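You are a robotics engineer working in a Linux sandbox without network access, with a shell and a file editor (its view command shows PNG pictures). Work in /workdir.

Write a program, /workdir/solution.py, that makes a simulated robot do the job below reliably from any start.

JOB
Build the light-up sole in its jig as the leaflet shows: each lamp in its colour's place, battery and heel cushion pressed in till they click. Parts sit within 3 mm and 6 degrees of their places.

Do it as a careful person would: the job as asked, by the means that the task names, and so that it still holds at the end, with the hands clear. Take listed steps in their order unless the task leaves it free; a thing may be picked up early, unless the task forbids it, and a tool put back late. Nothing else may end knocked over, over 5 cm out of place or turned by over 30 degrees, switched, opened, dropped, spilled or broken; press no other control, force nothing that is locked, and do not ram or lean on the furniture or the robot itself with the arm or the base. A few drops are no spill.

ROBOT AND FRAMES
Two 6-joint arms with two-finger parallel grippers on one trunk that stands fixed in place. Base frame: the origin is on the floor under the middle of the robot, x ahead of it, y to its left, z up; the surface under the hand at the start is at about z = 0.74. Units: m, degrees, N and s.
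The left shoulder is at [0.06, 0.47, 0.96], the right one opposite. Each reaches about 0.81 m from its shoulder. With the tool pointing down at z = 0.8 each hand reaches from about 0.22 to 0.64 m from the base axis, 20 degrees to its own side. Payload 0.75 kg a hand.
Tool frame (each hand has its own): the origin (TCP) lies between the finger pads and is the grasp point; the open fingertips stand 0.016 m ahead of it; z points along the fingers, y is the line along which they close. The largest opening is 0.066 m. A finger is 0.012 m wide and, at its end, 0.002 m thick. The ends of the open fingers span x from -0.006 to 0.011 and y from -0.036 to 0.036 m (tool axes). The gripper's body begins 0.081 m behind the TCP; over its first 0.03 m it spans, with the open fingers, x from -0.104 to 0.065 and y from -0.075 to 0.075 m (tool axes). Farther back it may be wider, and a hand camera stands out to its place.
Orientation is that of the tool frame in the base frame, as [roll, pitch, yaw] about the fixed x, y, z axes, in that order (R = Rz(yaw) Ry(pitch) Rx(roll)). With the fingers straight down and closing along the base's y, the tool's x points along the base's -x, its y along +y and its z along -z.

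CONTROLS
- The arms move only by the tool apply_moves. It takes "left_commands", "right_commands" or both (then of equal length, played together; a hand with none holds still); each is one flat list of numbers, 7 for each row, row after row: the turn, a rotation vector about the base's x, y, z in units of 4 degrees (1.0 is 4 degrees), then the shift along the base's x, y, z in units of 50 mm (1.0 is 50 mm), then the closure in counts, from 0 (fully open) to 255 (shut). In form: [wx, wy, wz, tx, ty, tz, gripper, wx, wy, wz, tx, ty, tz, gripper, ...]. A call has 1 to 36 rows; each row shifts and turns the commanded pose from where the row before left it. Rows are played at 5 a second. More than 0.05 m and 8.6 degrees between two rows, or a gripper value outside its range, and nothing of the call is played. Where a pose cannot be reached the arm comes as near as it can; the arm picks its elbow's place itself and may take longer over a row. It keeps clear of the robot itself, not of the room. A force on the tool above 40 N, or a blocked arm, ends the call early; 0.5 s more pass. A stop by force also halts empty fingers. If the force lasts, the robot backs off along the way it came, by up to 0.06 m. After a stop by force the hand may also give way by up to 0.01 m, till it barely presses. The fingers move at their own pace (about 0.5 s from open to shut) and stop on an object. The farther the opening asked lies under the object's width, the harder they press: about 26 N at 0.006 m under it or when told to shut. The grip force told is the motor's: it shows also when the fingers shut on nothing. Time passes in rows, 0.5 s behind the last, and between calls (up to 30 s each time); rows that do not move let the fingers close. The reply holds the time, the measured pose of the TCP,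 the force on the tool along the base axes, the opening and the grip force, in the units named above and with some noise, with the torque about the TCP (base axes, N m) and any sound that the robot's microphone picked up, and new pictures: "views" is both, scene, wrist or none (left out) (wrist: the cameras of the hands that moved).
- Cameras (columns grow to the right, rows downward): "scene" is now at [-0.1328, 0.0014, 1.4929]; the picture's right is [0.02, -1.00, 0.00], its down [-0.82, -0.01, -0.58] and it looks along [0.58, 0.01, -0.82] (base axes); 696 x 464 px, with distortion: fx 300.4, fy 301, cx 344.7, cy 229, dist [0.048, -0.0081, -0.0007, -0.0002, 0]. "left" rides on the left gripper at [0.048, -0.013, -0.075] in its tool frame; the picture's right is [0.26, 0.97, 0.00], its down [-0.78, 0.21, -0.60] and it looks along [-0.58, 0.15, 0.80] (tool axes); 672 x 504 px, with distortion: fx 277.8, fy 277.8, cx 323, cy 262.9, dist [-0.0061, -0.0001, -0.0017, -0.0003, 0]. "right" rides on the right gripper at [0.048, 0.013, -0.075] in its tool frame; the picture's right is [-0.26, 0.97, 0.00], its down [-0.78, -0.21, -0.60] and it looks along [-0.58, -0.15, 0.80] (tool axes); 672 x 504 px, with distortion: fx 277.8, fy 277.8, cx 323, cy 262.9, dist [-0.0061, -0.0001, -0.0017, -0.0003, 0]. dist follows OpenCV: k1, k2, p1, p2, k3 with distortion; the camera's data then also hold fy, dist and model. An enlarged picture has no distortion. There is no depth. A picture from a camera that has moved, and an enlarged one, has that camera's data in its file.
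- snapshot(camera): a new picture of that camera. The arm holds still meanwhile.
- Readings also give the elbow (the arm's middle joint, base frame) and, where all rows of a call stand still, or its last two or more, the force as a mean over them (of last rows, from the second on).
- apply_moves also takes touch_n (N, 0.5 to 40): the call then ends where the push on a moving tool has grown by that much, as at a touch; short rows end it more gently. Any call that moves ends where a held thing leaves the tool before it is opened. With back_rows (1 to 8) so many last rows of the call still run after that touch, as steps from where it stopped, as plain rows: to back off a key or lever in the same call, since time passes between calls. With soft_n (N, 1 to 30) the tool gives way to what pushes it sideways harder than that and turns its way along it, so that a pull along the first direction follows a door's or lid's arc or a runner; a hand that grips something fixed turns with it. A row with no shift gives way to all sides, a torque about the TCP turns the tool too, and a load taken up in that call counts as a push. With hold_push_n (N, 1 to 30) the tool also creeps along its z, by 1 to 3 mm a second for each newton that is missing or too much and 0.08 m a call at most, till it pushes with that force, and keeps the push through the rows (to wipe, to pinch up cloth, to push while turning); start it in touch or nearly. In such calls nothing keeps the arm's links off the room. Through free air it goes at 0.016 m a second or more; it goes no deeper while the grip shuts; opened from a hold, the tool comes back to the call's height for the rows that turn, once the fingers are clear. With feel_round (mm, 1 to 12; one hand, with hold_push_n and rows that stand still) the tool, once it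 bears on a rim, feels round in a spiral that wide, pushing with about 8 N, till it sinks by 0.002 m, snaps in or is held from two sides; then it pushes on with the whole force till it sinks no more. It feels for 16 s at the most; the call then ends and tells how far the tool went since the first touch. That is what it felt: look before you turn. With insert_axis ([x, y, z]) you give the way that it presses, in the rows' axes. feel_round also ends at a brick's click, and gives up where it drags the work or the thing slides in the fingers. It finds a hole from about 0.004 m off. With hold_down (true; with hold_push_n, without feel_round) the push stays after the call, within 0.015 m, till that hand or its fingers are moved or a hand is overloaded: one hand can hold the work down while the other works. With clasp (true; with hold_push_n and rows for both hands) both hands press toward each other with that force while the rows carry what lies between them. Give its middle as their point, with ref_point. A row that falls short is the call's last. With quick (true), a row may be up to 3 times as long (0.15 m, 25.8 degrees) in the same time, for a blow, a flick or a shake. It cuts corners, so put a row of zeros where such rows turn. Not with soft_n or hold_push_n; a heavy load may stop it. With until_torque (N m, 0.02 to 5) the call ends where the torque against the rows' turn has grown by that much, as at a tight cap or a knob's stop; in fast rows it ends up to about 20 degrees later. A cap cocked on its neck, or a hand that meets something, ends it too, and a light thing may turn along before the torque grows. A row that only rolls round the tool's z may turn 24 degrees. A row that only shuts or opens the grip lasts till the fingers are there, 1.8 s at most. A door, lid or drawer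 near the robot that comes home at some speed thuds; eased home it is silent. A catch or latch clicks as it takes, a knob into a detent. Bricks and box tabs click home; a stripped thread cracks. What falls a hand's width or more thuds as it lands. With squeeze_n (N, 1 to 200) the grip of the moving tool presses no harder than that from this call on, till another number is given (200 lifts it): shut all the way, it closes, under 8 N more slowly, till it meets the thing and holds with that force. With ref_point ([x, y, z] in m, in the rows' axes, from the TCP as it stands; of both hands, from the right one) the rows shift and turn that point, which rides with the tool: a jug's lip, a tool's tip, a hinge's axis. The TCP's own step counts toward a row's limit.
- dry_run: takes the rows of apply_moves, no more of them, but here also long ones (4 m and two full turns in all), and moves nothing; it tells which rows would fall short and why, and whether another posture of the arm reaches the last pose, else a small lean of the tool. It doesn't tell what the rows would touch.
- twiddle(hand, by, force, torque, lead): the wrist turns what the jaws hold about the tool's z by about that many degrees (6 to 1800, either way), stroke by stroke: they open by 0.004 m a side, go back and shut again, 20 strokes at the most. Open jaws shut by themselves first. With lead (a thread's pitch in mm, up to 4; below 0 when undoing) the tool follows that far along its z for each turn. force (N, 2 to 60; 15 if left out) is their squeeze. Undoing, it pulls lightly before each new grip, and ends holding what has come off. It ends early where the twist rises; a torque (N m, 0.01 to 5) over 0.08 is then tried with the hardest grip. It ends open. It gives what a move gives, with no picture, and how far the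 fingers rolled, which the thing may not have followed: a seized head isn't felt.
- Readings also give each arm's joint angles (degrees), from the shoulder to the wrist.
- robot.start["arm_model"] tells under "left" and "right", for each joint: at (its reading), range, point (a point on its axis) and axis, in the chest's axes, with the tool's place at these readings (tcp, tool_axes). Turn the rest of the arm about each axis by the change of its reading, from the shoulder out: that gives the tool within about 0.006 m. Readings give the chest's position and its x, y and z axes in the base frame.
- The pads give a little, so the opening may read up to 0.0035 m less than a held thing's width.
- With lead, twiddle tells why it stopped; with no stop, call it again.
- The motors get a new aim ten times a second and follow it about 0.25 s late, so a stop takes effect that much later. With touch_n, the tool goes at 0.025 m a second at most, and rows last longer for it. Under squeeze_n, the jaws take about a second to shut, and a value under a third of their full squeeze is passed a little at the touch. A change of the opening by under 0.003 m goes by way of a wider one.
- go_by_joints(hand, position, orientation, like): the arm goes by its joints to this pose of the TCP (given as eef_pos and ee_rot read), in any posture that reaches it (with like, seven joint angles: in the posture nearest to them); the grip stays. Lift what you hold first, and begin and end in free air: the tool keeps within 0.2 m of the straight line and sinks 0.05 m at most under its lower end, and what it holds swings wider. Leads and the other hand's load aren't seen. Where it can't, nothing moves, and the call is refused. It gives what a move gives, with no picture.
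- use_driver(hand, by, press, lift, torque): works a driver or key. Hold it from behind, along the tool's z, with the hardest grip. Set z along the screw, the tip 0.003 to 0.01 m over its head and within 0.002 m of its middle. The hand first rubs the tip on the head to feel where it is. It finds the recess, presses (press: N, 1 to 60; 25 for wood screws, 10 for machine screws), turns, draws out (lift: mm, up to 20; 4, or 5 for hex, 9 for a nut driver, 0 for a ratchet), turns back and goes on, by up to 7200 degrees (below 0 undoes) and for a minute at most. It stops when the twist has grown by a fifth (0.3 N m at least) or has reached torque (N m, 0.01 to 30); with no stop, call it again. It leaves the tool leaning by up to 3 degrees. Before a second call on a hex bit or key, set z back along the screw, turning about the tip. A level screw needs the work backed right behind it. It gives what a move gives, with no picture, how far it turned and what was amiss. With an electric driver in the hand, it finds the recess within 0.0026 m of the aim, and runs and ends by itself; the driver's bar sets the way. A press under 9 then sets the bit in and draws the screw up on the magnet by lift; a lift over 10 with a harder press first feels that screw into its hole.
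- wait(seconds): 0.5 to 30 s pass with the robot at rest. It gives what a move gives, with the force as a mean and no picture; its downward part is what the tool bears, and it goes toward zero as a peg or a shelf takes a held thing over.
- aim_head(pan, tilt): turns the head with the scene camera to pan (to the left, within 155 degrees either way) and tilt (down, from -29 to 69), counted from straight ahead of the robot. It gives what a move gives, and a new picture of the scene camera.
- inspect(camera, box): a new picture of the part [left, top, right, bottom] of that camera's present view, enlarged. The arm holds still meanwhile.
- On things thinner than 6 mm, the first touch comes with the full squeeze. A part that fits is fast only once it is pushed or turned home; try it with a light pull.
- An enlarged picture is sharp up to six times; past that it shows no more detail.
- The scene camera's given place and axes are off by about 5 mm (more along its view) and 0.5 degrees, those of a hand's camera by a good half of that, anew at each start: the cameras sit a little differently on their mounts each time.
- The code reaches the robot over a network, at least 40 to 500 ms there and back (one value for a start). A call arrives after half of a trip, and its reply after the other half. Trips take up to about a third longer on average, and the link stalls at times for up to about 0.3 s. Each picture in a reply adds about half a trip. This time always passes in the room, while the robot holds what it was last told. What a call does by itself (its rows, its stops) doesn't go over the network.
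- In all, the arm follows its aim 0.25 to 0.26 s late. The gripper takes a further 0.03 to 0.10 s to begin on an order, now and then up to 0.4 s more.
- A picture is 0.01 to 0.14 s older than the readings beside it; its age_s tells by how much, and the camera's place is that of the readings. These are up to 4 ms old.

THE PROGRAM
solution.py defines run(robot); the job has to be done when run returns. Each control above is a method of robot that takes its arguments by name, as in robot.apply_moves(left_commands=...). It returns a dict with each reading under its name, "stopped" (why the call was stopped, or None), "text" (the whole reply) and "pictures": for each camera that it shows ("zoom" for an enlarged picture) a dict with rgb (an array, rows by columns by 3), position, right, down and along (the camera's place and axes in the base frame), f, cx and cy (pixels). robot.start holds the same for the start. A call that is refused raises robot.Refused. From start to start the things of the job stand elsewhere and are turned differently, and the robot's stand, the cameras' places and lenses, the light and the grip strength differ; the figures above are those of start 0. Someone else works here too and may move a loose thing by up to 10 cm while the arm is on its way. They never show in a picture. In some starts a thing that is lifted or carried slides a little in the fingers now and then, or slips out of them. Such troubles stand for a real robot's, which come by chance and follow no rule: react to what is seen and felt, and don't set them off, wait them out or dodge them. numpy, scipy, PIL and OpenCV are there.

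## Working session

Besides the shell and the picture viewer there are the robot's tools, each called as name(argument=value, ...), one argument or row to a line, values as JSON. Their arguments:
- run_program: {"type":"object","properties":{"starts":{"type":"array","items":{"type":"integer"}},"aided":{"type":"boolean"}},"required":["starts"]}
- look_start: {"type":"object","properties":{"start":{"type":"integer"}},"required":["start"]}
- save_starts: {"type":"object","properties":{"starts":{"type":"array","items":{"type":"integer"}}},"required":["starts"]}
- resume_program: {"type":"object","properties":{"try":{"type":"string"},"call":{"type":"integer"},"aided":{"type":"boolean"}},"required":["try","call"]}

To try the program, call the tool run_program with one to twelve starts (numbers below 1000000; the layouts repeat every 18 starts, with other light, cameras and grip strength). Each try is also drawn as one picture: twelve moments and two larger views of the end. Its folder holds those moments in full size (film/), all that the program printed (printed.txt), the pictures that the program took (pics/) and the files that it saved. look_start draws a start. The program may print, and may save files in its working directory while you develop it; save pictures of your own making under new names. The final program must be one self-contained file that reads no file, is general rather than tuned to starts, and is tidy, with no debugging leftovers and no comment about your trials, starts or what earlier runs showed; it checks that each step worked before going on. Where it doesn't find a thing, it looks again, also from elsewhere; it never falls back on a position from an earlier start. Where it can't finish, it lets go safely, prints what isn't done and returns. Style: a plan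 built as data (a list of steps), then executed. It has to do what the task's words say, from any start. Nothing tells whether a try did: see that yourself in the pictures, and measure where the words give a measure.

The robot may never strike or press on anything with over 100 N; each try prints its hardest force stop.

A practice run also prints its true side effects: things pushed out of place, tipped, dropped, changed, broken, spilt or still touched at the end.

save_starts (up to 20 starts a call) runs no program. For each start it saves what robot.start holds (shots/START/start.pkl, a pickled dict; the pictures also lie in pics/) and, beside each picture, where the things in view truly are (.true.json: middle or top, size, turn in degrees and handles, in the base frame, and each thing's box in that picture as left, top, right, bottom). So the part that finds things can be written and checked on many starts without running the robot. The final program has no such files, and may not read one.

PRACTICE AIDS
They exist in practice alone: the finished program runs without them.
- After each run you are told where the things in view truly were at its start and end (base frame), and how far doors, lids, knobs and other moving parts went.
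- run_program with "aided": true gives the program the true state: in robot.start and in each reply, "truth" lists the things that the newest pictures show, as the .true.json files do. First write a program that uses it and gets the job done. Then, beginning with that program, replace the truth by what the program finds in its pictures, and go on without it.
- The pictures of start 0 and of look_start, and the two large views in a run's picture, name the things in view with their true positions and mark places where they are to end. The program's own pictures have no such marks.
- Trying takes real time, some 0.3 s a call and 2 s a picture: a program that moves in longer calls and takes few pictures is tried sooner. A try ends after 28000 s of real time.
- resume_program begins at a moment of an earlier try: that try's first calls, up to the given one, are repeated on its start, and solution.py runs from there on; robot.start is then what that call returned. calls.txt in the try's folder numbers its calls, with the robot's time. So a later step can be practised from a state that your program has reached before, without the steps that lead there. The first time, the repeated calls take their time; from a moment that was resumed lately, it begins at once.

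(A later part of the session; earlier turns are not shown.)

```bash
cd /workdir && cat src/40_vision.py src/50_bench.py
```

```text
# ------------------------------------------------------------------------------------------ seeing

def camera_pose(picture):
    pose = shift(*1000 * np.array(picture['position']))
    axes = np.array([picture[axis] for axis in ('right', 'down', 'along')]).T
    pose[:3, :3] = Rotation.from_matrix(axes).as_matrix()
    return pose


def sample(image, pixels, outside=None):
    border = dict(borderMode=cv2.BORDER_REPLICATE) if outside is None else dict(borderValue=outside)
    return cv2.remap(image, np.asarray(pixels, np.float32), None, cv2.INTER_LINEAR, **border)


def fill(image, outline, value=1):
    cv2.fillPoly(image, [np.round(np.asarray(outline) * 16).astype(np.int32)], value, shift=4)


def hull(points):
    return cv2.convexHull(np.asarray(points, np.float32))[:, 0]


class View:
    """A picture, with the pose of its camera and a note of what is hidden in it."""

    def __init__(self, picture, pose):
        self.rgb, self.pose = np.asarray(picture['rgb'], np.float32), pose
        self.focal = np.array([picture['f'], picture.get('fy', picture['f'])])
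        self.centre = np.array([picture['cx'], picture['cy']])
        self.bend = picture.get('dist', np.zeros(5))
        self.size = np.array(self.rgb.shape[1::-1])
        self.clear = np.ones(self.rgb.shape[:2], np.float32)
        self.tints = {}

    def pixels(self, points):
        local = put(inv(self.pose), points)
        x, y = np.moveaxis(np.clip(local[..., :2] / np.maximum(local[..., 2:], 1), -4, 4), -1, 0)
        k1, k2, p1, p2, _ = self.bend
        square = np.minimum(x * x + y * y, 3)
        swell = 1 + square * (k1 + square * k2)
        bent = np.stack([x * swell + 2 * p1 * x * y + p2 * (square + 2 * x * x),
                         y * swell + 2 * p2 * x * y + p1 * (square + 2 * y * y)], axis=-1)
        return self.centre + self.focal * bent

    def cast(self, points, z):
        """Where points appear on the level plane at this height."""
        eye = self.pose[:3, 3]
        rays = np.asarray(points) - eye
        return (eye + rays * (z - eye[2]) / np.minimum(rays[..., 2:], -1))[..., :2]

    def grain(self, point):
        """The size of a pixel at a point."""
        return put(inv(self.pose), point)[2] / self.focal[0]

    def box_round(self, points):
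        pixels = self.pixels(points)
        low, high = pixels.min(axis=0), pixels.max(axis=0)
        size = self.size * np.clip(((high - low) / self.size).max(), 1 / 6, 0.99)
        corner = np.clip((low + high - size) / 2, 0, self.size - size)
        return [int(value) for value in (*corner, *corner + size)]

    def without(self, bodies, margin=1.2):
        """The same view, with all that these convex bodies cover marked as hidden."""
        view = copy.copy(self)
        view.clear = self.clear.copy()
        for body in bodies:
            outline = hull(self.pixels(body))
            fill(view.clear, outline, 0)
            width = int(np.clip(2 * margin / self.grain(body[0]), 1, 60))
            cv2.polylines(view.clear, [np.round(outline).astype(np.int32)], True, 0, width)
        return view

    def sees(self, points):
        return sample(self.clear, self.pixels(points)[None], outside=0)[0] > 0.99

    def tint(self, name):
        """How much each pixel looks like the named colour, from 0 to 1."""
        if not self.tints:
            red, green, blue = np.moveaxis(cv2.GaussianBlur(self.rgb, (0, 0), 0.7), -1, 0)
            low, high = np.minimum(np.minimum(red, green), blue), np.maximum(np.maximum(red, green), blue)
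            value = high + 8
            blueness, strength = (blue - np.maximum(red, green)) / value, (high - low) / value
            table = (blueness > 0.1) & (blueness < 0.42) & (green > red) & (high > 60)
            usual = [np.median(image[table]) if table.mean() > 0.08 else default
                     for image, default in ((blueness, 0.25), (strength, 0.42), (high, 130))]
            self.tints = {name: np.clip(image, 0, 1) for name, image in {
                'red': (red - np.maximum(green, blue)) / value / 0.4 - 0.3,
                'green': (green - np.maximum(red, blue)) / value / 0.22 - 0.2,
                'blue': (blueness - usual[0]) / 0.24 - 0.15,
                'yellow': (np.minimum(red, green) - blue) / value / 0.4 - 0.25,
                'grey': 1.8 - 2.2 * strength / usual[1],
                'table': table * 1.0,
                'white': low / np.percentile(low, 99.5)}.items()}
            self.tints['light'] = high / usual[2]
            self.tints['dark'] = np.minimum(self.tints['grey'], np.clip(2.6 - 3.2 * self.tints['white'], 0, 1))
        return self.tints[name]


class Chart:
    """A level patch of ground, seen from straight above."""

    def __init__(self, low, high, z, step=1.0):
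        self.low, self.z, self.step = np.array(low, float), z, step
        self.shape = tuple(np.ceil((np.array(high) - self.low) / step).astype(int)[::-1])

    def cells(self, points):
        return (np.asarray(points)[..., :2] - self.low) / self.step

    def points(self, cells):
        return self.low + self.step * np.asarray(cells)

    def of(self, view, *images):
        cells = np.stack(np.meshgrid(np.arange(self.shape[1]), np.arange(self.shape[0])), axis=-1)
        ground = np.dstack([self.points(cells), np.full(self.shape, self.z)])
        pixels = view.pixels(ground)
        return [sample(image.astype(np.float32), pixels, outside=0) for image in images]

    def drawing(self, *outlines):
        image = np.zeros(self.shape, np.uint8)
        for outline in outlines:
            fill(image, self.cells(outline))
        return image


def edge_offsets(channel, pixels, normals, reach):
    """How far along each normal the channel drops from inside to outside, and by how much."""
    steps = np.arange(-reach - 3, reach + 3.01, 0.5)
    lines = pixels[:, None] + steps[:, None] * normals[:, None]
    sideways = normals[:, None, ::-1] * (1, -1)
    profiles = sum(sample(channel, lines + k * sideways) for k in (-1, 0, 1)) / 3
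    drop = -5 * gaussian_filter1d(profiles, 2, axis=1, order=1, mode='nearest')
    rows = np.arange(len(drop))
    peak = 5 + (drop * np.exp(-0.5 * (steps / reach) ** 2))[:, 5:-5].argmax(axis=1)
    peak += drop[rows[:, None], peak[:, None] + np.arange(-3, 4)].argmax(axis=1) - 3
    before, at, after = (drop[rows, peak + k] for k in (-1, 0, 1))
    return steps[peak] + 0.25 * np.clip((before - after) / np.minimum(before - 2 * at + after, -1e-9), -2, 2), at


Fit = namedtuple('Fit', 'pose share count')  # the share of the edge points in view that agree, and their number


def fit_edges(view, channel, edges, guess, spread, reach):
    """Moves a pose until its model edges lie on the picture's edges.

    edges(pose) gives points and directions in the model's axes, with the channel high on their left.
    spread tells how far the guess may be off in each of its own six freedoms; reach, in the picture.
    """
    change, grain = np.zeros(7), view.grain(guess[:3, 3])  # the seventh: how far blur swells the edges
    prior = 1 / np.r_[spread, 0.15] ** 2
    agree, inside = np.zeros(0, bool), 0
    for width in np.geomspace(max(reach / grain, 3), 2.5, 6):
        pose = guess @ nudge(change[:6])
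        points, directions = edges(pose)
        shown = view.sees(put(pose, points))
        points, directions, inside = points[shown], directions[shown], shown.sum()
        if inside < 6:
            return Fit(pose, 0, 0)
        pixels = view.pixels(put(pose, points))
        ahead = view.pixels(put(pose, points + 0.01 * directions)) - pixels
        normals = ahead[:, ::-1] * (-1, 1) / np.maximum(norm(ahead, axis=1, keepdims=True), 1e-12)
        offsets, drops = edge_offsets(channel, pixels, normals, round(width * 2) / 2)
        offsets, strong = offsets - change[6] / grain, drops > 0.08
        slopes = [((view.pixels(put(guess @ nudge(change[:6] + step), points)) - pixels) * normals).sum(axis=1) * 100
                  for step in np.eye(6) / 100]
        slopes = np.column_stack(slopes + [np.full(inside, 1 / grain)])
        noise, move = max(0.2 / grain, 0.4), np.zeros(7)
        for tolerance in np.geomspace(width, max(width / 6, noise / 2), 6):
            weights = strong / (1 + ((offsets - slopes @ move) / tolerance) ** 2) ** 2 / noise ** 2
            move = np.linalg.solve(slopes.T @ (slopes * weights[:, None]) + np.diag(prior),
                                   slopes.T @ (weights * offsets) - prior * change)
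        change = change + move
        agree = strong & (np.abs(offsets - slopes @ move) < max(0.4 / grain, 0.8))
    return Fit(guess @ nudge(change[:6]), agree.sum() / inside, agree.sum())


def outline_edges(outline, z, hole=False, spacing=1.5):
    points, directions = trace(at_height(outline, z), spacing)
    return points, -directions if hole else directions


def silhouette(view, pose, corners, hole=False, spacing=1.0):
    """The edges that outline a convex body in this view."""
    pixels = view.pixels(put(pose, corners)).astype(np.float32)
    return trace(corners[cv2.convexHull(pixels, clockwise=not hole, returnPoints=False)[:, 0]], spacing)


def sole_edges(view, pose, done):
    """The edges of the outsole's white face: its outline, its pockets, and the parts that are in them."""
    edges = [outline_edges(OUTSOLE, 0)]
    for step in PLAN:
        if step.mouth is not None:
            corners = at_height(step.mouth + step.seat[:2], 0)
            if step in done:
                corners = np.vstack([corners, step.kind.above(step.depth) + step.seat])
            edges.append(silhouette(view, pose, corners, hole=True, spacing=1.5))
    return join(edges)


def match_sole(view, around, reach, yaws, scales=(1,)):
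    """The outsole's rough pose, from its white face and three pockets."""
    chart = Chart(around[:2, 3] - reach - 125, around[:2, 3] + reach + 125, SOLE_Z, step=2.0)
    white, = chart.of(view, view.tint('white'))
    stencil, best = Chart((-125, -125), (125, 125), 0, step=2.0), (-1, around)
    for yaw, scale in itertools.product(yaws, scales):
        spin = turn('z', yaw_of(around) + yaw)
        outlines = [OUTSOLE] + [step.mouth + step.seat[:2] for step in PLAN[:3]]
        face, *pockets = (scale * put(spin, at_height(outline, 0)) for outline in outlines)
        pattern = (stencil.drawing(face) - stencil.drawing(*pockets)).astype(np.float32)
        near = cv2.dilate(stencil.drawing(face), np.ones((13, 13), np.uint8))
        pattern = (pattern - pattern[near > 0].mean()) * near
        _, score, _, corner = cv2.minMaxLoc(cv2.matchTemplate(white, pattern / norm(pattern), cv2.TM_CCORR))
        if score > best[0]:
            eye = view.pose[:3, 3]
            middle = np.r_[chart.points(corner) + 125, SOLE_Z]
            best = score, shift(*eye + (middle - eye) / scale) @ spin
    return best[1]


def fit_sole(view, guess, spread, reach, done=()):
    return fit_edges(view, view.tint('white'), lambda pose: sole_edges(view, pose, done), guess, spread, reach)


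def part_edges(view, kind, pose, sunk):
    """The edges by which a part is measured: its outline as this view has it, or that of its top."""
    if kind is MIDSOLE:
        return join([outline_edges(kind.outline, kind.height),
                     outline_edges(circle(30.8) + HEEL_HOLE, kind.height, hole=True)])
    if kind is BATTERY:
        return outline_edges(inset(kind.outline, 0.2), kind.height, spacing=1.0)
    points, directions = silhouette(view, pose, kind.above(sunk))
    if kind not in LAMPS:
        return points, directions
    dome = points[:, 2] > 12  # a lamp's side mirrors what is round it
    return join([(points[dome], directions[dome]), outline_edges(circle(4.6), kind.height, hole=True, spacing=0.8)])


def fit_part(view, kind, guess, spread, reach, sunk=0):
    channel = view.tint({MIDSOLE: 'white', BATTERY: 'white', STIFFENER: 'dark'}.get(kind, kind.tint))
    if kind in LAMPS:
        channel = channel * np.minimum(view.tint('light'), 1) ** 2  # their colour bleeds into the dark jig
    spread = (*spread[:5], 0.01 if kind.repeat == ROUND else spread[5])
    return fit_edges(view, channel, lambda pose: part_edges(view, kind, pose, sunk), guess, spread, reach)


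def shadow(view, chart, kind, pose):
    """The area that a part covers in a chart."""
    if kind is MIDSOLE:
        image = chart.drawing(*(view.cast(put(pose, at_height(kind.outline, z)), chart.z) for z in (0, 8, kind.height)))
        return image - chart.drawing(view.cast(put(pose, at_height(circle(22) + HEEL_HOLE, 12)), chart.z)) * image
    corners = kind.top if kind is BATTERY else kind.corners
    return chart.drawing(hull(view.cast(put(pose, corners), chart.z)))


def explain(view, chart, blob, kinds):
    """The part on the table that best accounts for a blob, and how well (from 0 to 1)."""
    middle = np.argwhere(blob).mean(axis=0)[::-1]
    best = 0, None
    for kind in kinds:
        for yaw in range(0, kind.repeat, 10 if kind.repeat == ROUND else 6):
            pose = shift(*chart.points(middle), TABLE_Z) @ turn('z', yaw)
            cover = shadow(view, chart, kind, pose)
            if not 0.4 < cover.sum() / blob.sum() < 2.5:
                break
            pose = shift(*(middle - np.argwhere(cover).mean(axis=0)[::-1]) * chart.step) @ pose
            cover = shadow(view, chart, kind, pose)
            score = (cover & blob).sum() / (cover | blob).sum()
            if score > best[0]:
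                best = score, Part(kind, pose)
    return best


def find_parts(view, chart, jig, sole):
    """The loose parts that lie whole within a chart of this view."""
    tints = list(dict.fromkeys(kind.tint for kind in KINDS))
    clear, *images = chart.of(view, view.clear, *map(view.tint, tints))
    unseen = cv2.dilate(np.pad(clear[1:-1, 1:-1] < 0.99, 1, constant_values=True).astype(np.uint8), np.ones((3, 3)))
    parts = []
    for tint, image in zip(tints, images):
        taken = chart.drawing(*(hull(view.cast(body, chart.z)) for body in (jig if tint == 'grey' else sole)))
        taken = cv2.dilate(taken, np.ones((int(5 / chart.step) | 1,) * 2))
        mask = ((image > 0.5) & (taken == 0)).astype(np.uint8)
        width = int((5 if tint == 'grey' else 2) / chart.step) | 1
        mask = cv2.morphologyEx(mask, cv2.MORPH_OPEN, cv2.getStructuringElement(cv2.MORPH_ELLIPSE, (width, width)))
        for border in cv2.findContours(mask, cv2.RETR_EXTERNAL, cv2.CHAIN_APPROX_NONE)[0]:
            area = cv2.contourArea(border) * chart.step ** 2
            if not 60 < area < 22000 or unseen[border[:, 0, 1], border[:, 0, 0]].mean() > 0.25:
                continue
            outline = chart.points(border[:, 0])
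            room = 15 + 0.3 * math.sqrt(area)
            patch = Chart(outline.min(axis=0) - room, outline.max(axis=0) + room, chart.z, chart.step)
            blob = patch.drawing(outline if area > 6000 else hull(outline))
            if area > 6000:
                blob &= patch.of(view, view.tint('light'))[0] > 0.45
            score, part = explain(view, patch, blob, [kind for kind in KINDS if kind.tint == tint])
            if score > 0.55:
                fit = fit_part(view, part.kind, part.pose, (3, 3, 0.01, 0.01, 0.01, 8), 2.5)
                parts.append((score, Part(part.kind, level(fit.pose, TABLE_Z)) if fit.share > 0.6 else part))
    return parts


def find_newcomer(view, earlier, kind, middle):
    """The pose of a part that lies near the jig now and did not in an earlier view, or None."""
    reach = np.array([85, 165]) + 2 * kind.radius
    chart = Chart(middle[:2] - reach, middle[:2] + reach, SOLE_Z)
    now, before = (np.dstack(chart.of(seen, *cv2.split(cv2.GaussianBlur(seen.rgb, (0, 0), 1)))) for seen in (view, earlier))
    before *= np.median(now, axis=(0, 1)) / np.median(before, axis=(0, 1))
    changed = np.clip(np.abs(now - before).max(axis=2) / (0.2 * before.max(axis=2) + 12) - 0.4, 0, 1)
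    changed = cv2.morphologyEx(changed, cv2.MORPH_OPEN, np.ones((3, 3)))
    room = kind.radius + kind.height + 8
    stencil, best = Chart(middle[:2] - room, middle[:2] + room, SOLE_Z), (0.35, None)
    for yaw in range(0, kind.repeat, 10 if kind.repeat == ROUND else 4):
        pose = shift(*middle[:2], SOLE_Z) @ turn('z', yaw)
        layers = [view.cast(put(pose, at_height(kind.outline, z)), SOLE_Z) for z in np.linspace(0, kind.height, 5)]
        cover = stencil.drawing(*layers)
        inner, outer = cover - cv2.erode(cover, np.ones((11, 11))), cv2.dilate(cover, np.ones((11, 11))) - cover
        pattern = (inner / inner.sum() - outer / outer.sum()).astype(np.float32)
        _, score, _, corner = cv2.minMaxLoc(cv2.matchTemplate(changed, pattern, cv2.TM_CCORR))
        if score > best[0]:
            best = score, shift(*chart.points(corner) - stencil.low) @ pose
    note('newcomer', kind.name, best[0])
    return best[1]


# --------------------------------------------------------------------------------------- the bench

class Terrain:
    """How high things stand over the table, with a small and with a generous margin round them."""

    chart = Chart((-300, -1100), (1200, 1100), TABLE_Z)

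    def __init__(self, bodies):
        self.heights = {}
        for name, margin in (('tight', 1.5), ('roomy', 7)):
            image = self.heights[name] = np.zeros(self.chart.shape, np.uint8)
            for body in sorted(bodies, key=lambda body: body[:, 2].max()):
                outline, height = hull(self.chart.cells(body)), int(np.clip(body[:, 2].max() - TABLE_Z + 0.5, 0, 255))
                fill(image, outline, height)
                cv2.polylines(image, [np.round(outline).astype(np.int32)], True, height, int(2 * margin))

    def under(self, points, margin='tight'):
        cells = np.clip(self.chart.cells(points) + 0.5, 0, np.array(self.chart.shape[::-1]) - 1).astype(int)
        return TABLE_Z + self.heights[margin][cells[:, 1], cells[:, 0]]

    def clearance(self, points, margin='tight'):
        """How far the points stay above the things on the table."""
        ground = self.under(points, margin)
        return np.where(ground > TABLE_Z, points[:, 2] - ground, 99).min()


ROBOT_STAND = block((-300, 185), (-800, 800), (TABLE_Z, 835))


class Bench:
    """What the scene camera tells: where the sole, the leaflet and the loose parts are."""

    def __init__(self, link):
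        self.link, self.loose, self.done = link, [], []
        for tilt in (45, 38, 52):
            self.overview = link.call('aim_head', pan=0, tilt=tilt)['pictures']['scene']
            self.eye = camera_pose(self.overview)
            guess = match_sole(View(self.overview, self.eye), shift(520, 0, SOLE_Z) @ turn('z', -90),
                               np.array([180, 420]), range(-30, 31, 5))
            view = self.look(put(guess, block((-150, 150), (-70, 70), [0])))
            guess = match_sole(view, guess, np.array([16, 16]), range(-4, 5, 2))
            fit = fit_sole(view, guess, (15, 15, 10, 1, 1, 3), 4)
            if fit.share > 0.7:
                break
        else:
            raise Setback('the outsole is not to be seen')
        self.sole = level(fit.pose, SOLE_Z)
        self.eye = self.sole @ inv(fit.pose) @ self.eye
        plates = [block((-134.5, 134.5), (-65, 65), (-22, -14)), block((-156, 156), (-13, 13), (-22, -19))]
        bolts = [block((x - 5, x + 5), (-5, 5), (-22, -15)) for x in (-145.5, 145.5)]
        pins = [block((x - 5.5, x + 5.5), (y - 5.5, y + 5.5), (-14, -5)) for x, y in JIG_PINS]
        self.outsole = put(self.sole, np.vstack([at_height(inset(OUTSOLE, -1), z) for z in (-14, 0)]))
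        self.jig = [put(self.sole, body) for body in plates + bolts + pins] + [self.outsole]
        self.frame = put(self.sole, block((-165, 165), (-70, 70), [0]))
        self.close_up = self.in_order = self.look(self.frame)  # now, and when the last step was done
        self.find_table()

    def look(self, at):
        box = View(self.overview, self.eye).box_round(at)
        return View(self.link.call('inspect', camera='scene', box=box)['pictures']['zoom'], self.eye)

    def find_table(self):
        """Finds how wide the table is, and the leaflet that stands on it."""
        view, chart = View(self.overview, self.eye), Chart((230, -1000), (900, 1000), TABLE_Z, step=3.0)
        table, = chart.of(view, view.tint('table'))
        across = chart.points(np.argwhere(table[:, 20:120].mean(axis=1) > 0.4) * (0, 1))[:, 1]
        self.span = across.min() + 15, across.max() - 15
        cover = (table < 0.5) & (chart.drawing(block((230, 905), self.span, [0])[[0, 1, 3, 2]]) > 0)
        cover = (cover & (chart.drawing(*map(hull, (body[:, :2] for body in self.jig))) == 0)).astype(np.uint8)
        cover = cv2.morphologyEx(cv2.morphologyEx(cover, cv2.MORPH_CLOSE, np.ones((3, 3))), cv2.MORPH_OPEN, np.ones((41, 15)))
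        self.leaflet = []
        for border in cv2.findContours(cover, cv2.RETR_EXTERNAL, cv2.CHAIN_APPROX_NONE)[0]:
            outline = chart.points(border[:, 0])
            if outline[:, 0].max() > 890:
                foot = np.array([outline[(outline @ (1, -side)).argmin()] + (-6, 8 * side) for side in (-1, 1)])
                self.leaflet.append(np.vstack([at_height(foot + (back, 0), z)
                                               for back in (0, 160) for z in (TABLE_Z, 1020)]))

    def survey(self):
        """Looks over the table and the sole. The arms have to be out of the way."""
        low, high = self.span
        found = []
        for left, right in ((low, low + 0.6 * (high - low)), (high - 0.6 * (high - low), high)):
            found += self.parts_in(self.look(block((330, 860), (left, right), [TABLE_Z])))
        self.loose = []
        self.take_note(found)
        self.close_up = self.look(self.frame)
        view = self.close_up.without(self.built(self.done + self.to_do()[:1]))
        fit = fit_sole(view, self.sole, (2, 2, 0.01, 0.01, 0.01, 1.5), 2.5)
        if fit.share > 0.8:
            self.sole = level(fit.pose, SOLE_Z)
        if any(part.kind is MIDSOLE for part in self.loose):
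            self.done = [step for step in self.done if self.rise_of(step, sure=0.25)[2] < 3]

    def parts_in(self, view):
        chart = Chart((200, self.span[0]), (880, self.span[1]), TABLE_Z + 8)
        found = find_parts(view.without(self.leaflet, margin=0), chart, self.jig + self.built(self.done),
                           [self.outsole] + self.built(self.done))
        return [(score, self.settled(part, view)) for score, part in found]

    def take_note(self, found):
        for _, part in sorted(found, key=lambda entry: -entry[0]):
            if all(norm(part.pose[:2, 3] - other.pose[:2, 3]) > max(part.kind.radius, other.kind.radius) * 0.4 + 6
                   for other in self.loose):
                self.loose.append(part)

    def settled(self, part, view):
        """The part, slid along the line of sight till it rests on the table, the jig or the sole."""
        heights = np.arange(790, TABLE_Z - 1, -1)
        feet = np.array([[*view.cast(part.pose[:3, 3], z), z] for z in heights])
        foot = feet[np.argmax(Terrain(self.jig + self.built(self.done)).under(feet) >= heights)]
        return Part(part.kind, shift(*foot - part.pose[:3, 3]) @ part.pose)

    def rise_of(self, step, sure=0.45):
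        """The highest point of a part that is in its opening, seen from its seat's top; else infinite."""
        kind, seat = step.kind, self.seat(step)
        lean = 0.5 if kind in LAMPS else 3
        fit = fit_part(self.close_up, kind, seat, (0.7, 0.3, 4, lean, lean, 1), 3, step.depth)
        top = put(inv(seat) @ fit.pose, kind.top)
        moved = top - kind.top
        note('rise', kind.name, fit.share, moved[:, 2].min(), moved[:, 2].max(), norm(moved[:, :2], axis=1).max())
        if fit.share < sure or moved[:, 2].min() < -2.5 or norm(moved[:, :2], axis=1).max() > 2.5:
            return np.full(3, math.inf)
        return top[top[:, 2].argmax()] - (0, 0, kind.height)

    def add_stray(self, kind):
        """Looks on the jig and the sole for a part of this kind, if one is not accounted for."""
        if sum(part.kind is kind for part in self.loose) < sum(step.kind is kind for step in self.to_do()):
            pose = find_newcomer(self.close_up, self.in_order, kind, self.sole[:3, 3])
            if pose is not None:
                self.take_note([(0, self.settled(Part(kind, pose), self.close_up))])

    def accept(self, step):
        self.done.append(step)
        self.in_order = self.close_up

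    def to_do(self):
        return [step for step in PLAN if step not in self.done]

    def seat(self, step):
        return self.sole @ shift(*step.seat)

    def built(self, steps):
        return [put(self.seat(step), step.kind.above(step.depth)) for step in steps]

    def terrain(self, without=None, after=None):
        """The things on the table but for one loose part, as they are now or will be after these steps."""
        spare = shift(z=2)  # a finger may come to rest on what a part is set into, but on nothing else
        loose = [put(spare @ part.pose, part.kind.corners) for part in self.loose if part is not without]
        steps = after or self.done
        built = [body if step.kind in (MODULE, MIDSOLE) else put(spare, body) for step, body in zip(steps, self.built(steps))]
        return Terrain([ROBOT_STAND] + self.jig + self.leaflet + built + loose)
```

```bash
cd /workdir && cat src/60_planner.py
```

```text
# ------------------------------------------------------------------------------- choosing the grasp

TILTS = (0, 10, 18, 25, 32, 38, 43, 46, -25, -38, -44, -50)  # below zero, the camera is under the hand
HOVER = 48.0  # how far above its grasp the hand looks at a part

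# hold: the tool's pose in the part's axes. opening: that of the jaws as they go round the part.
Grasp = namedtuple('Grasp', 'cost risk arm hold grip opening')
Stance = namedtuple('Stance', 'cost pose joints')  # pose: the part's
Carry = namedtuple('Carry', 'cost grasp start end to_seat')


def tip_down(heading, tilt):
    """The tool with the lower corner of its fingertips at the origin's height, and close beside it."""
    corner = np.array([math.copysign(TIP_HALF, -tilt), 0, 0])
    tool = tool_pointing(heading + 180 * (tilt < 0), tilt) @ shift(*-TIP - corner * min(abs(tilt) / 25, 0.8))
    return shift(z=-put(tool, TIP + corner)[2]) @ tool


def grasps_of(kind, grips, arms):
    grasps = []
    for arm, grip, tilt, play in itertools.product(arms, grips, TILTS, (13, 7)):
        if play > 7 or grip.width + play < FULL_OPENING - 2:
            cost = ((abs(tilt) - 25) / 22) ** 2 + (tilt > 43) + 2 * (tilt < 0) + 2 * (play == 7) + 0.3 * grip.risk
            hold = shift(grip.x, grip.y, kind.height - grip.depth) @ tip_down(grip.heading, tilt)
            grasps.append(Grasp(cost, grip.risk if tilt >= 0 else math.inf, arm, hold, grip,
                                min(grip.width + play, FULL_OPENING)))
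    return sorted(grasps, key=lambda grasp: grasp.cost)


def stances(arm, hold, poses, terrain, opening):
    """Those poses of a part at which this hold is within reach and clear of other things, best first."""
    points, found = gripper_points(opening), []
    for pose in poses:
        tool = pose @ hold
        joints = arm.solve(tool)
        if reserve(joints) < -1:
            continue
        placed = put(tool, points)
        clearance = terrain.clearance(placed)
        if clearance < -0.5 or placed[:, 2].min() < TABLE_Z + 1:
            continue
        strain = np.array([(joints[1] - 62) / 6, (abs(joints[3]) - 60) / 50, (30 - joints[4]) / 15,
                           (abs(joints[5]) - 158) / 12, 1.2 - reserve(joints), 2 * (0.5 - clearance)])
        crowding = np.clip(1 - terrain.clearance(placed, 'roomy') / 4, 0, 2)
        found.append(Stance((np.maximum(strain, 0) ** 2).sum() + crowding, pose, joints))
    return sorted(found, key=lambda stance: stance.cost)


def cheapest(options):
    return min(filter(None, options), key=lambda option: option.cost, default=None)


def pair_up(grasp, starts, ends, to_seat):
    cost = grasp.cost + (grasp.risk if to_seat else 0)
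    return cheapest(Carry(cost + start.cost + end.cost + abs(start.joints[5] - end.joints[5]) / 250,
                          grasp, start.pose, end.pose, to_seat) for start in starts for end in ends)


def best_few(options, weight=0):
    """Of pairs of a grasp and its stances, the cheapest few for each arm."""
    options = sorted((option for option in options if option[1]),
                     key=lambda option: option[0].cost + option[1][0].cost + (option[0].risk if weight else 0))
    return [option for side in ('left', 'right') for option in [o for o in options if o[0].arm.side == side][:5]]


def is_free(kind, pose, terrain, room):
    """Whether a part can lie on the table here, with so much room round it."""
    rim = at_height(inset(kind.outline, -room), 0)
    ground = put(pose, np.vstack([rim * (scale, scale, 1) for scale in (0.2, 0.5, 0.75, 1)]))
    return terrain.clearance(ground) > 0 and ground[:, 0].min() > 230


def free_spots(kind, terrain):
    """Places near the robot where a part may be put down."""
    yaws = range(0, kind.repeat, 30 if kind is MIDSOLE else 45)
    spots = (shift(x, y, TABLE_Z) @ turn('z', yaw)
             for x, y, yaw in itertools.product(range(300, 526, 45), range(-390, 411, 50), yaws))
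    return [spot for spot in spots if is_free(kind, spot, terrain, 20)]


def set_depth(step, room):
    """How far the jaws can take a part into its opening, with so much of it standing out under them."""
    return step.depth if step.kind is MIDSOLE else min(step.depth, room)


def can_take(grasps, part, terrain):
    """Whether a hand can take a part with ease."""
    return any(grasp.cost + stance.cost < 5 for grasp in grasps if grasp.cost < 3
               for stance in stances(grasp.arm, grasp.hold, part.kind.alike(part.pose), terrain, grasp.opening))


def plan_carry(bench, grasps, step, part, direct):
    """How to take a part straight to its seat, or else to a free spot from which a hand can; or None."""
    kind, terrain = part.kind, bench.terrain(without=part)

    def at(grasp, poses):
        return stances(grasp.arm, grasp.hold, poses, terrain, grasp.opening)

    def at_seat(grasp):
        for short in (0, 1, 2.5):
            depth = set_depth(step, kind.height - grasp.grip.depth - 1) - short
            seats = kind.alike(bench.seat(step) @ shift(z=step.depth - depth))[:1 if kind is BATTERY else None]
            found = depth > 2.9 and stances(grasp.arm, grasp.hold, seats, terrain, grasp.grip.width + 5)
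            if found:
                return [stance._replace(cost=stance.cost + 1.2 * short) for stance in found]
        return []

    best, takers, setters = None, [], []
    for grasp in grasps:
        if best and best.cost < min(grasp.cost, 4):
            break
        takers.append((grasp, at(grasp, kind.alike(part.pose))))
        setters.append((grasp, at_seat(grasp) if grasp.risk < math.inf else []))
        if direct:
            best = cheapest([best, pair_up(grasp, takers[-1][1], setters[-1][1], True)])
    if best and best.cost < 4:
        return best
    takers, setters = best_few(takers), best_few(setters, 1)
    for spot in free_spots(kind, terrain):
        poses = kind.alike(spot)[::3 if kind.repeat == ROUND else 1]
        first = cheapest(pair_up(grasp, starts, at(grasp, poses), False) for grasp, starts in takers)
        if first and not (best and best.cost < first.cost):
            second = cheapest(pair_up(grasp, at(grasp, poses), ends, True) for grasp, ends in setters)
            cost = first.cost + (second.cost if second else 20 + spot[0, 3] / 50)
            best = cheapest([best, first._replace(cost=cost + 2 + norm(spot[:2, 3] - part.pose[:2, 3]) / 600)])
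    return best


def plan_slide(bench, arms, grasps, part):
    """How to slide the midsole, held by its heel hole, to where the jaws can get round it; or None."""
    terrain, rings = bench.terrain(without=part), grasps_of(MIDSOLE, RING_GRIPS, arms)

    def at(grasp, pose):
        return stances(grasp.arm, grasp.hold, [pose], terrain, grasp.opening)

    takers = [(grasp, at(grasp, part.pose)) for grasp in rings]
    for distance, bearing in itertools.product((130, 90, 180, 50), (180, 150, 210, 120, 240, 90, 270, 0)):
        way = [shift(*put(turn('z', bearing), (gone, 0, 0))) @ part.pose for gone in range(10, distance + 1, 20)]
        if all(is_free(MIDSOLE, pose, terrain, 4) for pose in way) and can_take(grasps, Part(MIDSOLE, way[-1]), terrain):
            slide = cheapest(pair_up(grasp, starts, at(grasp, way[-1]), False) for grasp, starts in takers if starts)
            if slide:
                return slide
    return None


def plan_press(bench, arms, point):
    """The arm, and the pose of its tool, that best set the shut fingertips on a point."""
    terrain, offers = bench.terrain(), []
    poses = [shift(*point) @ turn('z', yaw) for yaw in range(0, 360, ROUND)]
    for arm, tilt in itertools.product(arms, TILTS[:8]):
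        for stance in stances(arm, shift(z=3) @ tip_down(0, tilt), poses, terrain, 0)[:1]:
            offers.append((stance.cost + (tilt / 30) ** 2, arm, stance.pose @ tip_down(0, tilt)))
    if not offers:
        raise Setback('no hand can reach to press')
    return min(offers, key=lambda offer: offer[0])[1:]


def plan_sightings(arm, bench, count=6):
    """Postures from which the hand sees the outsole, chosen to tell the most about the arm's errors."""
    terrain, points, offers = bench.terrain(), gripper_points(FULL_OPENING), []
    towards = math.degrees(math.atan2(*(bench.sole[:2, 3] - arm.shoulder[:2])[::-1]))
    for heading, tilt in itertools.product((-110, -80, -55, -25, 25, 55, 80, 110), (5, 20, 35, 50, 60)):
        for distance in (190, 230, 280, 340):
            tool = tool_pointing(towards + heading, tilt)
            tool = shift(*bench.sole[:3, 3] - put(tool @ arm.mount, distance * np.array([0, -0.39, 0.92]))) @ tool
            joints, placed = arm.solve(tool), put(tool, points)
            if (reserve(joints) > 2 and joints[4] > 20 and placed[:, 2].min() > 825
                    and all(terrain.clearance(placed + (side, 0, 0), 'roomy') > 35 for side in (-30, 0, 30))):
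                slopes = [gap(arm.camera(joints), arm.camera(joints, arm.errors + step)) for step in np.eye(15) / 10]
                offers.append((joints, 10 * np.array(slopes) / np.repeat([0.4, 0.15], 3) * 200 / distance))
                break
    knowledge, chosen = np.diag(1 / ERROR_SPREAD ** 2), []
    while offers and len(chosen) < count:
        gains = [np.linalg.slogdet(knowledge + slopes @ slopes.T)[1] for _, slopes in offers]
        joints, slopes = offers.pop(int(np.argmax(gains)))
        knowledge = knowledge + slopes @ slopes.T
        chosen.append(joints)
    return sorted(chosen, key=lambda joints: joints[5])
```

```bash
cd /workdir && cat src/70_job.py
```

```text
# ----------------------------------------------------------------------------------------- the job

ATTEMPTS = 8  # for each step
SEATED = 1.8  # how far above its seat a part may seem to be


class Job:
    def __init__(self, robot):
        self.link = Link(robot)
        self.arms = [Arm(self.link, side) for side in ('left', 'right')]
        self.grasps = {kind: grasps_of(kind, kind.grips, self.arms) for kind in KINDS}
        self.bench = None
        self.attempts, self.presses, self.clicked = Counter(), Counter(), set()

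    def park(self, arm):
        terrain = self.bench.terrain() if self.bench else Terrain([])
        arm.travel(np.array([-25, -30, 120, 0, 85, np.clip(arm.joints[5], -120, 120)]), terrain)
        if not arm.in_step:
            arm.get_in_step()

    def prepare(self):
        for arm in self.arms:
            self.park(arm)
        self.bench = Bench(self.link)
        self.bench.survey()
        for arm in self.arms:
            self.calibrate(arm)
            self.park(arm)
        for _ in range(4):
            self.bench.survey()
            if not self.attempt(self.gather):
                break

    def calibrate(self, arm):
        sole = self.bench.sole
        for joints in plan_sightings(arm, self.bench):
            arm.travel(joints, self.bench.terrain())
            doubt = 60 if len(arm.sightings) < 2 else 30
            view = arm.look(put(sole, at_height(inset(OUTSOLE, -0.6 * doubt), 0)))
            guess = match_sole(view, sole, np.array([doubt, doubt]), range(-9, 10, 3), (0.88, 0.94, 1, 1.06, 1.12))
            fit = fit_sole(view, guess, (15, 15, 15, 6, 6, 6), 7)
            fit = fit_sole(view, fit.pose, (15, 15, 15, 6, 6, 6), 2)
            if fit.share > 0.7 and fit.count > 300:
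                arm.sightings.append((arm.joints, sole @ inv(fit.pose) @ view.pose))
                misfit = arm.calibrate()
            note('sighting', arm.side, arm.joints, fit.share, fit.count, gap(sole, fit.pose))
        if len(arm.sightings) < 4:
            raise Setback(f'the {arm.side} hand does not see the outsole well enough')
        note('calibrated', arm.errors, np.abs(misfit * np.repeat([0.4, 0.15], 3)).max(axis=0))

    # ---- taking and putting down

    def measure_loose(self, arm, kind, pose):
        """The pose of a loose part, from the hand's camera."""
        room = kind.radius + 28
        view = arm.look(put(pose, at_height(circle(2 * room, 8), 8)))
        flat = pose[2, 3] == TABLE_Z
        if kind is MIDSOLE:
            fit = fit_part(view, kind, pose, (8, 8, 1, 0.3, 0.3, 8) if flat else (10, 10, 10, 5, 5, 8), 6)
            fit = fit_part(view, kind, fit.pose, (3, 3, 1, 1, 1, 3), 3)
            note('loose', kind.name, fit.share, fit.count, gap(pose, fit.pose))
            if fit.share < 0.6:
                raise Setback('the midsole is no longer where it was')
            return level(fit.pose, TABLE_Z) if flat and lean_of(fit.pose) < 1.2 else fit.pose
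        if not flat:
            fit = fit_part(view, kind, pose, (6, 6, 1, 1, 1, 10), 6)
            centres = [put(seen, (0, 0, kind.height / 2)) for seen in (pose, fit.pose)]
            centre = crossing((self.bench.eye[:3, 3], centres[0]), (view.pose[:3, 3], centres[1]))
            note('stray', kind.name, fit.share, fit.count, gap(pose, fit.pose), centre - centres[0])
            return shift(*centre - centres[1]) @ fit.pose if fit.share > 0.25 else pose
        chart = Chart(pose[:2, 3] - room - 15, pose[:2, 3] + room + 15, TABLE_Z + 8, step=0.5)
        near = [part.pose for _, part in find_parts(view, chart, self.bench.jig, [self.bench.outsole])
                if part.kind is kind]
        if not near:
            raise Setback(f'the {kind.name} is no longer where it was')
        found = min(near, key=lambda other: norm(other[:2, 3] - pose[:2, 3]))
        twist = 0 if kind.repeat == ROUND else wrap(yaw_of(found) - yaw_of(pose), kind.repeat)
        guess = shift(*found[:3, 3]) @ turn('z', yaw_of(pose) + twist)
        fit = fit_part(view, kind, guess, (8, 8, 1, 0.3, 0.3, 8), 3)
        note('loose', kind.name, fit.share, fit.count, gap(guess, fit.pose), gap(pose, fit.pose)[[0, 1, 5]])
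        if fit.share < 0.4:
            raise Setback(f'the {kind.name} does not look as it should')
        if norm(fit.pose[:2, 3] - pose[:2, 3]) > 12 or abs(twist) > 15:
            raise Setback(f'the {kind.name} has been moved')
        return level(fit.pose, TABLE_Z) if arm.tool()[2, 0] > -0.2 else pose

    def measure_held(self, arm, kind, held, view, doubt):
        """The pose of the held part in the tool's axes, or None if it is not about where it was."""
        fit = fit_part(view, kind, arm.tool() @ held, (doubt, doubt, 0.2, 0.4, 0.4, 3), doubt)
        note('held', fit.share, fit.count, gap(held, inv(arm.tool()) @ fit.pose))
        return inv(arm.tool()) @ fit.pose if fit.share > 0.3 else None

    def pick(self, part, carry):
        """Takes a part up. Returns its pose in the tool's axes."""
        kind, (_, _, arm, hold, grip, opening) = part.kind, carry.grasp
        arm.closure = 255 * (1 - opening / FULL_OPENING)
        arm.travel(arm.above(carry.start @ hold, HOVER), self.bench.terrain(without=part))
        pose = self.measure_loose(arm, kind, carry.start)
        descent, play = Descent(arm, inv(hold), pose), (opening - grip.width) / 2
        for _ in range(5):
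            descent.rise(grip.depth + 9)
            if not any(norm(descent.sink(grip.depth + over)[:2]) < max(play / 3, 1.5) for over in (5, 4, 3.5, 3)):
                continue
            for height in (3, 1, 0, -0.5, -1):
                miss = descent.sink(height)
                if miss[2] < 0.9:
                    break
            if -1.6 < miss[2] < 0.9 and norm(miss[:2]) < 2.2:
                break
        else:
            raise Setback(f'the fingers do not get round the {kind.name}')
        arm.set_jaws(0)
        note('grip', kind.name, grip.width, arm.opening, arm.reading('grasp_force'))
        if not -6 < arm.opening - grip.width < 4:
            arm.set_jaws(opening)
            raise Setback(f'the jaws missed the {kind.name}')
        held = inv(arm.tool()) @ pose
        held[1, 3] = inv(hold)[1, 3]
        view = arm.look(put(pose, at_height(circle(2 * kind.radius + 50, 8), 8)))
        seen = self.measure_held(arm, kind, held, view, 2.5)
        return held if seen is None else seen

    def bring(self, grasp, kind, held, pose, terrain):
        """Lifts the held part and takes it to a place above this pose."""
        arm = grasp.arm
        load = put(held, kind.corners)
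        arm.glide(shift(z=max(CARRY_Z + 2 - put(arm.tool(), load)[:, 2].min(), 12)) @ arm.tool())
        arm.travel(arm.above(pose @ grasp.hold, max(CARRY_Z + 1 - pose[2, 3], 14)), terrain, load)
        if arm.opening < grasp.grip.width - 6:
            raise Setback(f'the {kind.name} has slipped out of the fingers')

    def lay_down(self, grasp, kind, held, pose, terrain):
        arm = grasp.arm
        self.bring(grasp, kind, held, pose, terrain)
        descent = Descent(arm, held, pose)
        descent.rise(12)
        descent.sink(4)
        descent.bear([(0, 0, z) for z in (2, 0, -1, -1)], (0, 0, 0.5, 1.5))
        arm.set_jaws(grasp.opening)

    # ---- setting in

    def sight(self, arm, step, held):
        """Measures the held part and, in the same picture, what it is to go into.

        Returns the part's pose in the tool's axes, and the pose of the sole.
        """
        bench, kind = self.bench, step.kind
        view = arm.look(put(bench.seat(step), at_height(circle(max(130, 2.4 * kind.radius), 8), 8)))
        _keep(view, 'hover', held=held, tool=arm.tool(), kind=kind.name, sole=bench.sole, done=len(bench.done))
        seen = self.measure_held(arm, kind, held, view, 2)
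        if seen is None or norm(seen[:3, 3] - held[:3, 3]) > 2:
            raise Setback(f'the {kind.name} has slid in the fingers')
        view = view.without([put(arm.tool() @ seen, kind.corners)])
        if step.base:
            base = next(other for other in PLAN if other.kind is step.base)
            fit = fit_part(view, base.kind, bench.seat(base), (3, 3, 0.7, 0.3, 0.3, 2), 2.5, base.depth)
            sole = fit.pose @ inv(shift(*base.seat))
        else:
            fit = fit_sole(view, bench.sole, (3, 3, 1, 0.4, 0.4, 1), 3, bench.done)
            sole = fit.pose
        note('base', fit.share, fit.count, gap(bench.seat(step), sole @ shift(*step.seat)))
        return seen, sole if fit.share > 0.6 else bench.sole

    def set_in(self, step, carry, held):
        """Finds the opening with the held part, and lets go of it there."""
        arm, kind = carry.grasp.arm, step.kind
        mouth = level(inv(self.bench.sole) @ carry.end, step.rim)
        planned = step.rim - (carry.end[2, 3] - SOLE_Z)
        depth = min(planned + 1, set_depth(step, put(inv(held), TIP - (TIP_HALF, 0, 0))[2]))
        entered = min(0.55 * depth, 3)
        aside = shift(x={MIDSOLE: -75, CUSHION: -42}.get(kind, 0))
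        for _ in range(2):
            arm.glide(shift(z=11) @ aside @ self.bench.sole @ mouth @ inv(held))
            held, sole = self.sight(arm, step, held)
            descent = Descent(arm, held, sole @ mouth)
            if aside[0, 3]:
                descent.rise(10)
            for height in (6, 4, 3, 2.5):
                descent.sink(height)
            miss = descent.bear([(0, 0, z) for z in (1.5, 0.5, -0.5, -1, -1, -1)], (0, 0, 0, 0.5, 1, 1.5))
            for radius in (0.8, 1, 1.2, 1.5, 1.8, 2.2):
                before = miss[2]
                if before < 0.7 - depth:
                    break
                descent.trim[[0, 1, 5]] -= 0.5 * miss[[0, 1, 5]]
                miss = descent.bear(list(at_height(circle(2 * radius, 6), -1)) + [(0, 0, -1)], 1.5)
                if before - 0.3 < miss[2] < (2 - depth if radius < 1.5 else -entered):
                    break
            note('SET', kind.name, depth, miss)
            if miss[2] < -entered:
                arm.set_jaws(carry.grasp.grip.width + 5)
                return
            descent.rise(11, pace=5)
        raise Setback(f'the {kind.name} does not go in')

    def fetch(self, step):
        """Takes a part of the step's kind to its seat, or to a place from which that can be done."""
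        bench, kind = self.bench, step.kind
        bench.add_stray(kind)
        if not any(part.kind is kind for part in bench.loose):
            self.search(kind)
        plans = []
        for part in (part for part in bench.loose if part.kind is kind):
            carry = plan_carry(bench, self.grasps[kind], step, part, direct=part.pose[2, 3] == TABLE_Z)
            if not carry and kind is MIDSOLE:
                carry = plan_slide(bench, self.arms, self.grasps[kind], part)
            if carry:
                plans.append((carry, part))
        if not plans:
            raise Setback(f'no {kind.name} is to be seen within reach')
        self.move(step, *min(plans, key=lambda plan: (plan[1].pose[2, 3] == TABLE_Z, plan[0].cost)))

    def gather(self):
        """Brings a part nearer that the built sole would shut in. Returns whether there was one."""
        bench = self.bench
        for part in bench.loose:
            last = max(index for index, step in enumerate(PLAN) if step.kind is part.kind)
            if last and not can_take(self.grasps[part.kind], part, bench.terrain(without=part, after=PLAN[:last])):
                carry = plan_carry(bench, self.grasps[part.kind], PLAN[last], part, direct=False)
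                note('gather', part.kind.name, part.pose[:3, 3], carry and carry.cost)
                if carry:
                    self.move(PLAN[last], carry, part)
                    return True
        return False

    def move(self, step, carry, part):
        bench, kind = self.bench, step.kind
        grasp, terrain = carry.grasp, bench.terrain(without=part)
        note('PLAN', kind.name, grasp.arm.side, carry.to_seat, carry.cost, grasp.grip.width, 'tilt', 180 - lean_of(grasp.hold), grasp.grip.depth, grasp.opening, part.pose[:3, 3], grasp.arm.solve(carry.start @ grasp.hold), grasp.arm.solve(carry.end @ grasp.hold))
        held = None
        try:
            held = self.pick(part, carry)
            if carry.to_seat:
                self.bring(grasp, kind, held, carry.end, terrain)
                self.set_in(step, carry, held)
            elif grasp.grip in RING_GRIPS:
                grasp.arm.glide(shift(*(carry.end - carry.start)[:2, 3], 2) @ grasp.arm.tool(), pace=8)
                grasp.arm.set_jaws(grasp.opening)
            else:
                self.lay_down(grasp, kind, held, carry.end, terrain)
        except Setback as setback:
            self.distrust(kind, grasp)
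            if held is None or grasp.arm.opening < grasp.grip.width - 6 or 'left the tool' in str(setback):
                raise
            print(f'Putting the {kind.name} back: {setback}.')
            self.lay_down(grasp, kind, held, carry.start, terrain)

    def distrust(self, kind, failed):
        """Makes a grasp that has failed, and those like it, less likely to be chosen again."""
        def doubt(grasp):
            return (grasp.arm is failed.arm) * (0.5 * (grasp.grip == failed.grip) + np.allclose(grasp.hold, failed.hold))

        grasps = [grasp._replace(cost=grasp.cost + doubt(grasp)) for grasp in self.grasps[kind]]
        self.grasps[kind] = sorted(grasps, key=lambda grasp: grasp.cost)

    def press(self, step, rise):
        """Presses a part that is in its opening home with the shut fingertips, harder and harder."""
        kind = step.kind
        along = np.clip(0.4 * rise[0], -40, 40) if kind.radius > 25 else 0
        point = put(self.bench.seat(step), (along, 0, kind.height))
        arm, tool = plan_press(self.bench, self.arms, point)
        note('PRESS', kind.name, arm.side, rise, 180 - lean_of(tool))
        arm.closure = 255
        arm.travel(arm.above(tool, 32), self.bench.terrain())
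        descent, clicks = Descent(arm, inv(tool) @ shift(*point), shift(*point)), self.link.clicks
        descent.rise(16)
        for height in (11, 9, 7):
            descent.sink(height)
        descent.bear([(0, 0, z) for z in (5, 3.5, 2, 1, 0)], 0)
        for push in (1, 2.5, 4, 6, 8, 10) if step.base else (1, 2, 3):
            clicked = self.link.clicks > clicks
            descent.bear([(0, 0, 0)] * 2 if step.base else at_height(circle(3, 6), 0), push)
            if clicked:
                break
        descent.rise(32)

    def search(self, kind):
        """Looks for a part with the hands' cameras, from high over the table."""
        for arm in self.arms:
            for waist in (60, 35, 10):
                arm.travel(np.array([waist, 10, 85, 0, 65, 0]), self.bench.terrain())
                self.bench.take_note(entry for entry in self.bench.parts_in(arm.look()) if entry[1].kind is kind)
            self.park(arm)
            if any(part.kind is kind for part in self.bench.loose):
                return

    def withdraw(self):
        """Takes both hands, open, out of the way."""
        for arm in self.arms * 3:
            if arm.joints[1] > -20:
                with contextlib.suppress(Setback):
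                    if arm.closure == 255 and arm.opening > 3:
                        arm.set_jaws(arm.opening + 8)
                    arm.glide(shift(z=max(15, 815 - arm.tool()[2, 3])) @ arm.tool())
                    self.park(arm)

    # ---- the plan

    def complete(self, step):
        """Works until the camera shows this step, and all before it, as done."""
        while step not in self.bench.done:
            self.advance()

    def advance(self):
        """Checks the first open step, and does the next thing that it needs."""
        bench = self.bench
        bench.survey()
        step = bench.to_do()[0]
        rise = bench.rise_of(step)
        _keep(bench.close_up, 'check', sole=bench.sole, done=len(bench.done))
        if rise[2] < SEATED and (not step.base or step in self.clicked or self.presses[step] >= 2):
            bench.accept(step)
            note('DONE', step.kind.name)
            return
        self.attempts[step] += 1
        if self.attempts[step] > ATTEMPTS:
            raise Setback(f'the {step.kind.name} is not in its place after {ATTEMPTS} attempts')
        clicks = self.link.clicks
        if rise[2] < 0.85 * step.depth and self.presses[step] < 2:
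            self.presses[step] += 1
            self.attempt(self.press, step, rise)
        else:
            self.presses[step] = 0
            self.clicked.discard(step)
            self.attempt(self.fetch, step)
        if self.link.clicks > clicks:
            self.clicked.add(step)

    def attempt(self, action, *arguments):
        """Does an action and then withdraws the hands. Returns its result, or True after a setback."""
        try:
            return action(*arguments)
        except Setback as setback:
            note('SETBACK', setback)
            return True
        finally:
            self.withdraw()


def run(robot):
    job = Job(robot)
    try:
        job.prepare()
        for step in PLAN:
            job.complete(step)
        print('The sole is built.')
    except Setback as setback:
        job.withdraw()
        left = job.bench.to_do() if job.bench else PLAN
        print(f'Giving up: {setback}. Not done: {", ".join(step.kind.name for step in left)}.')
```

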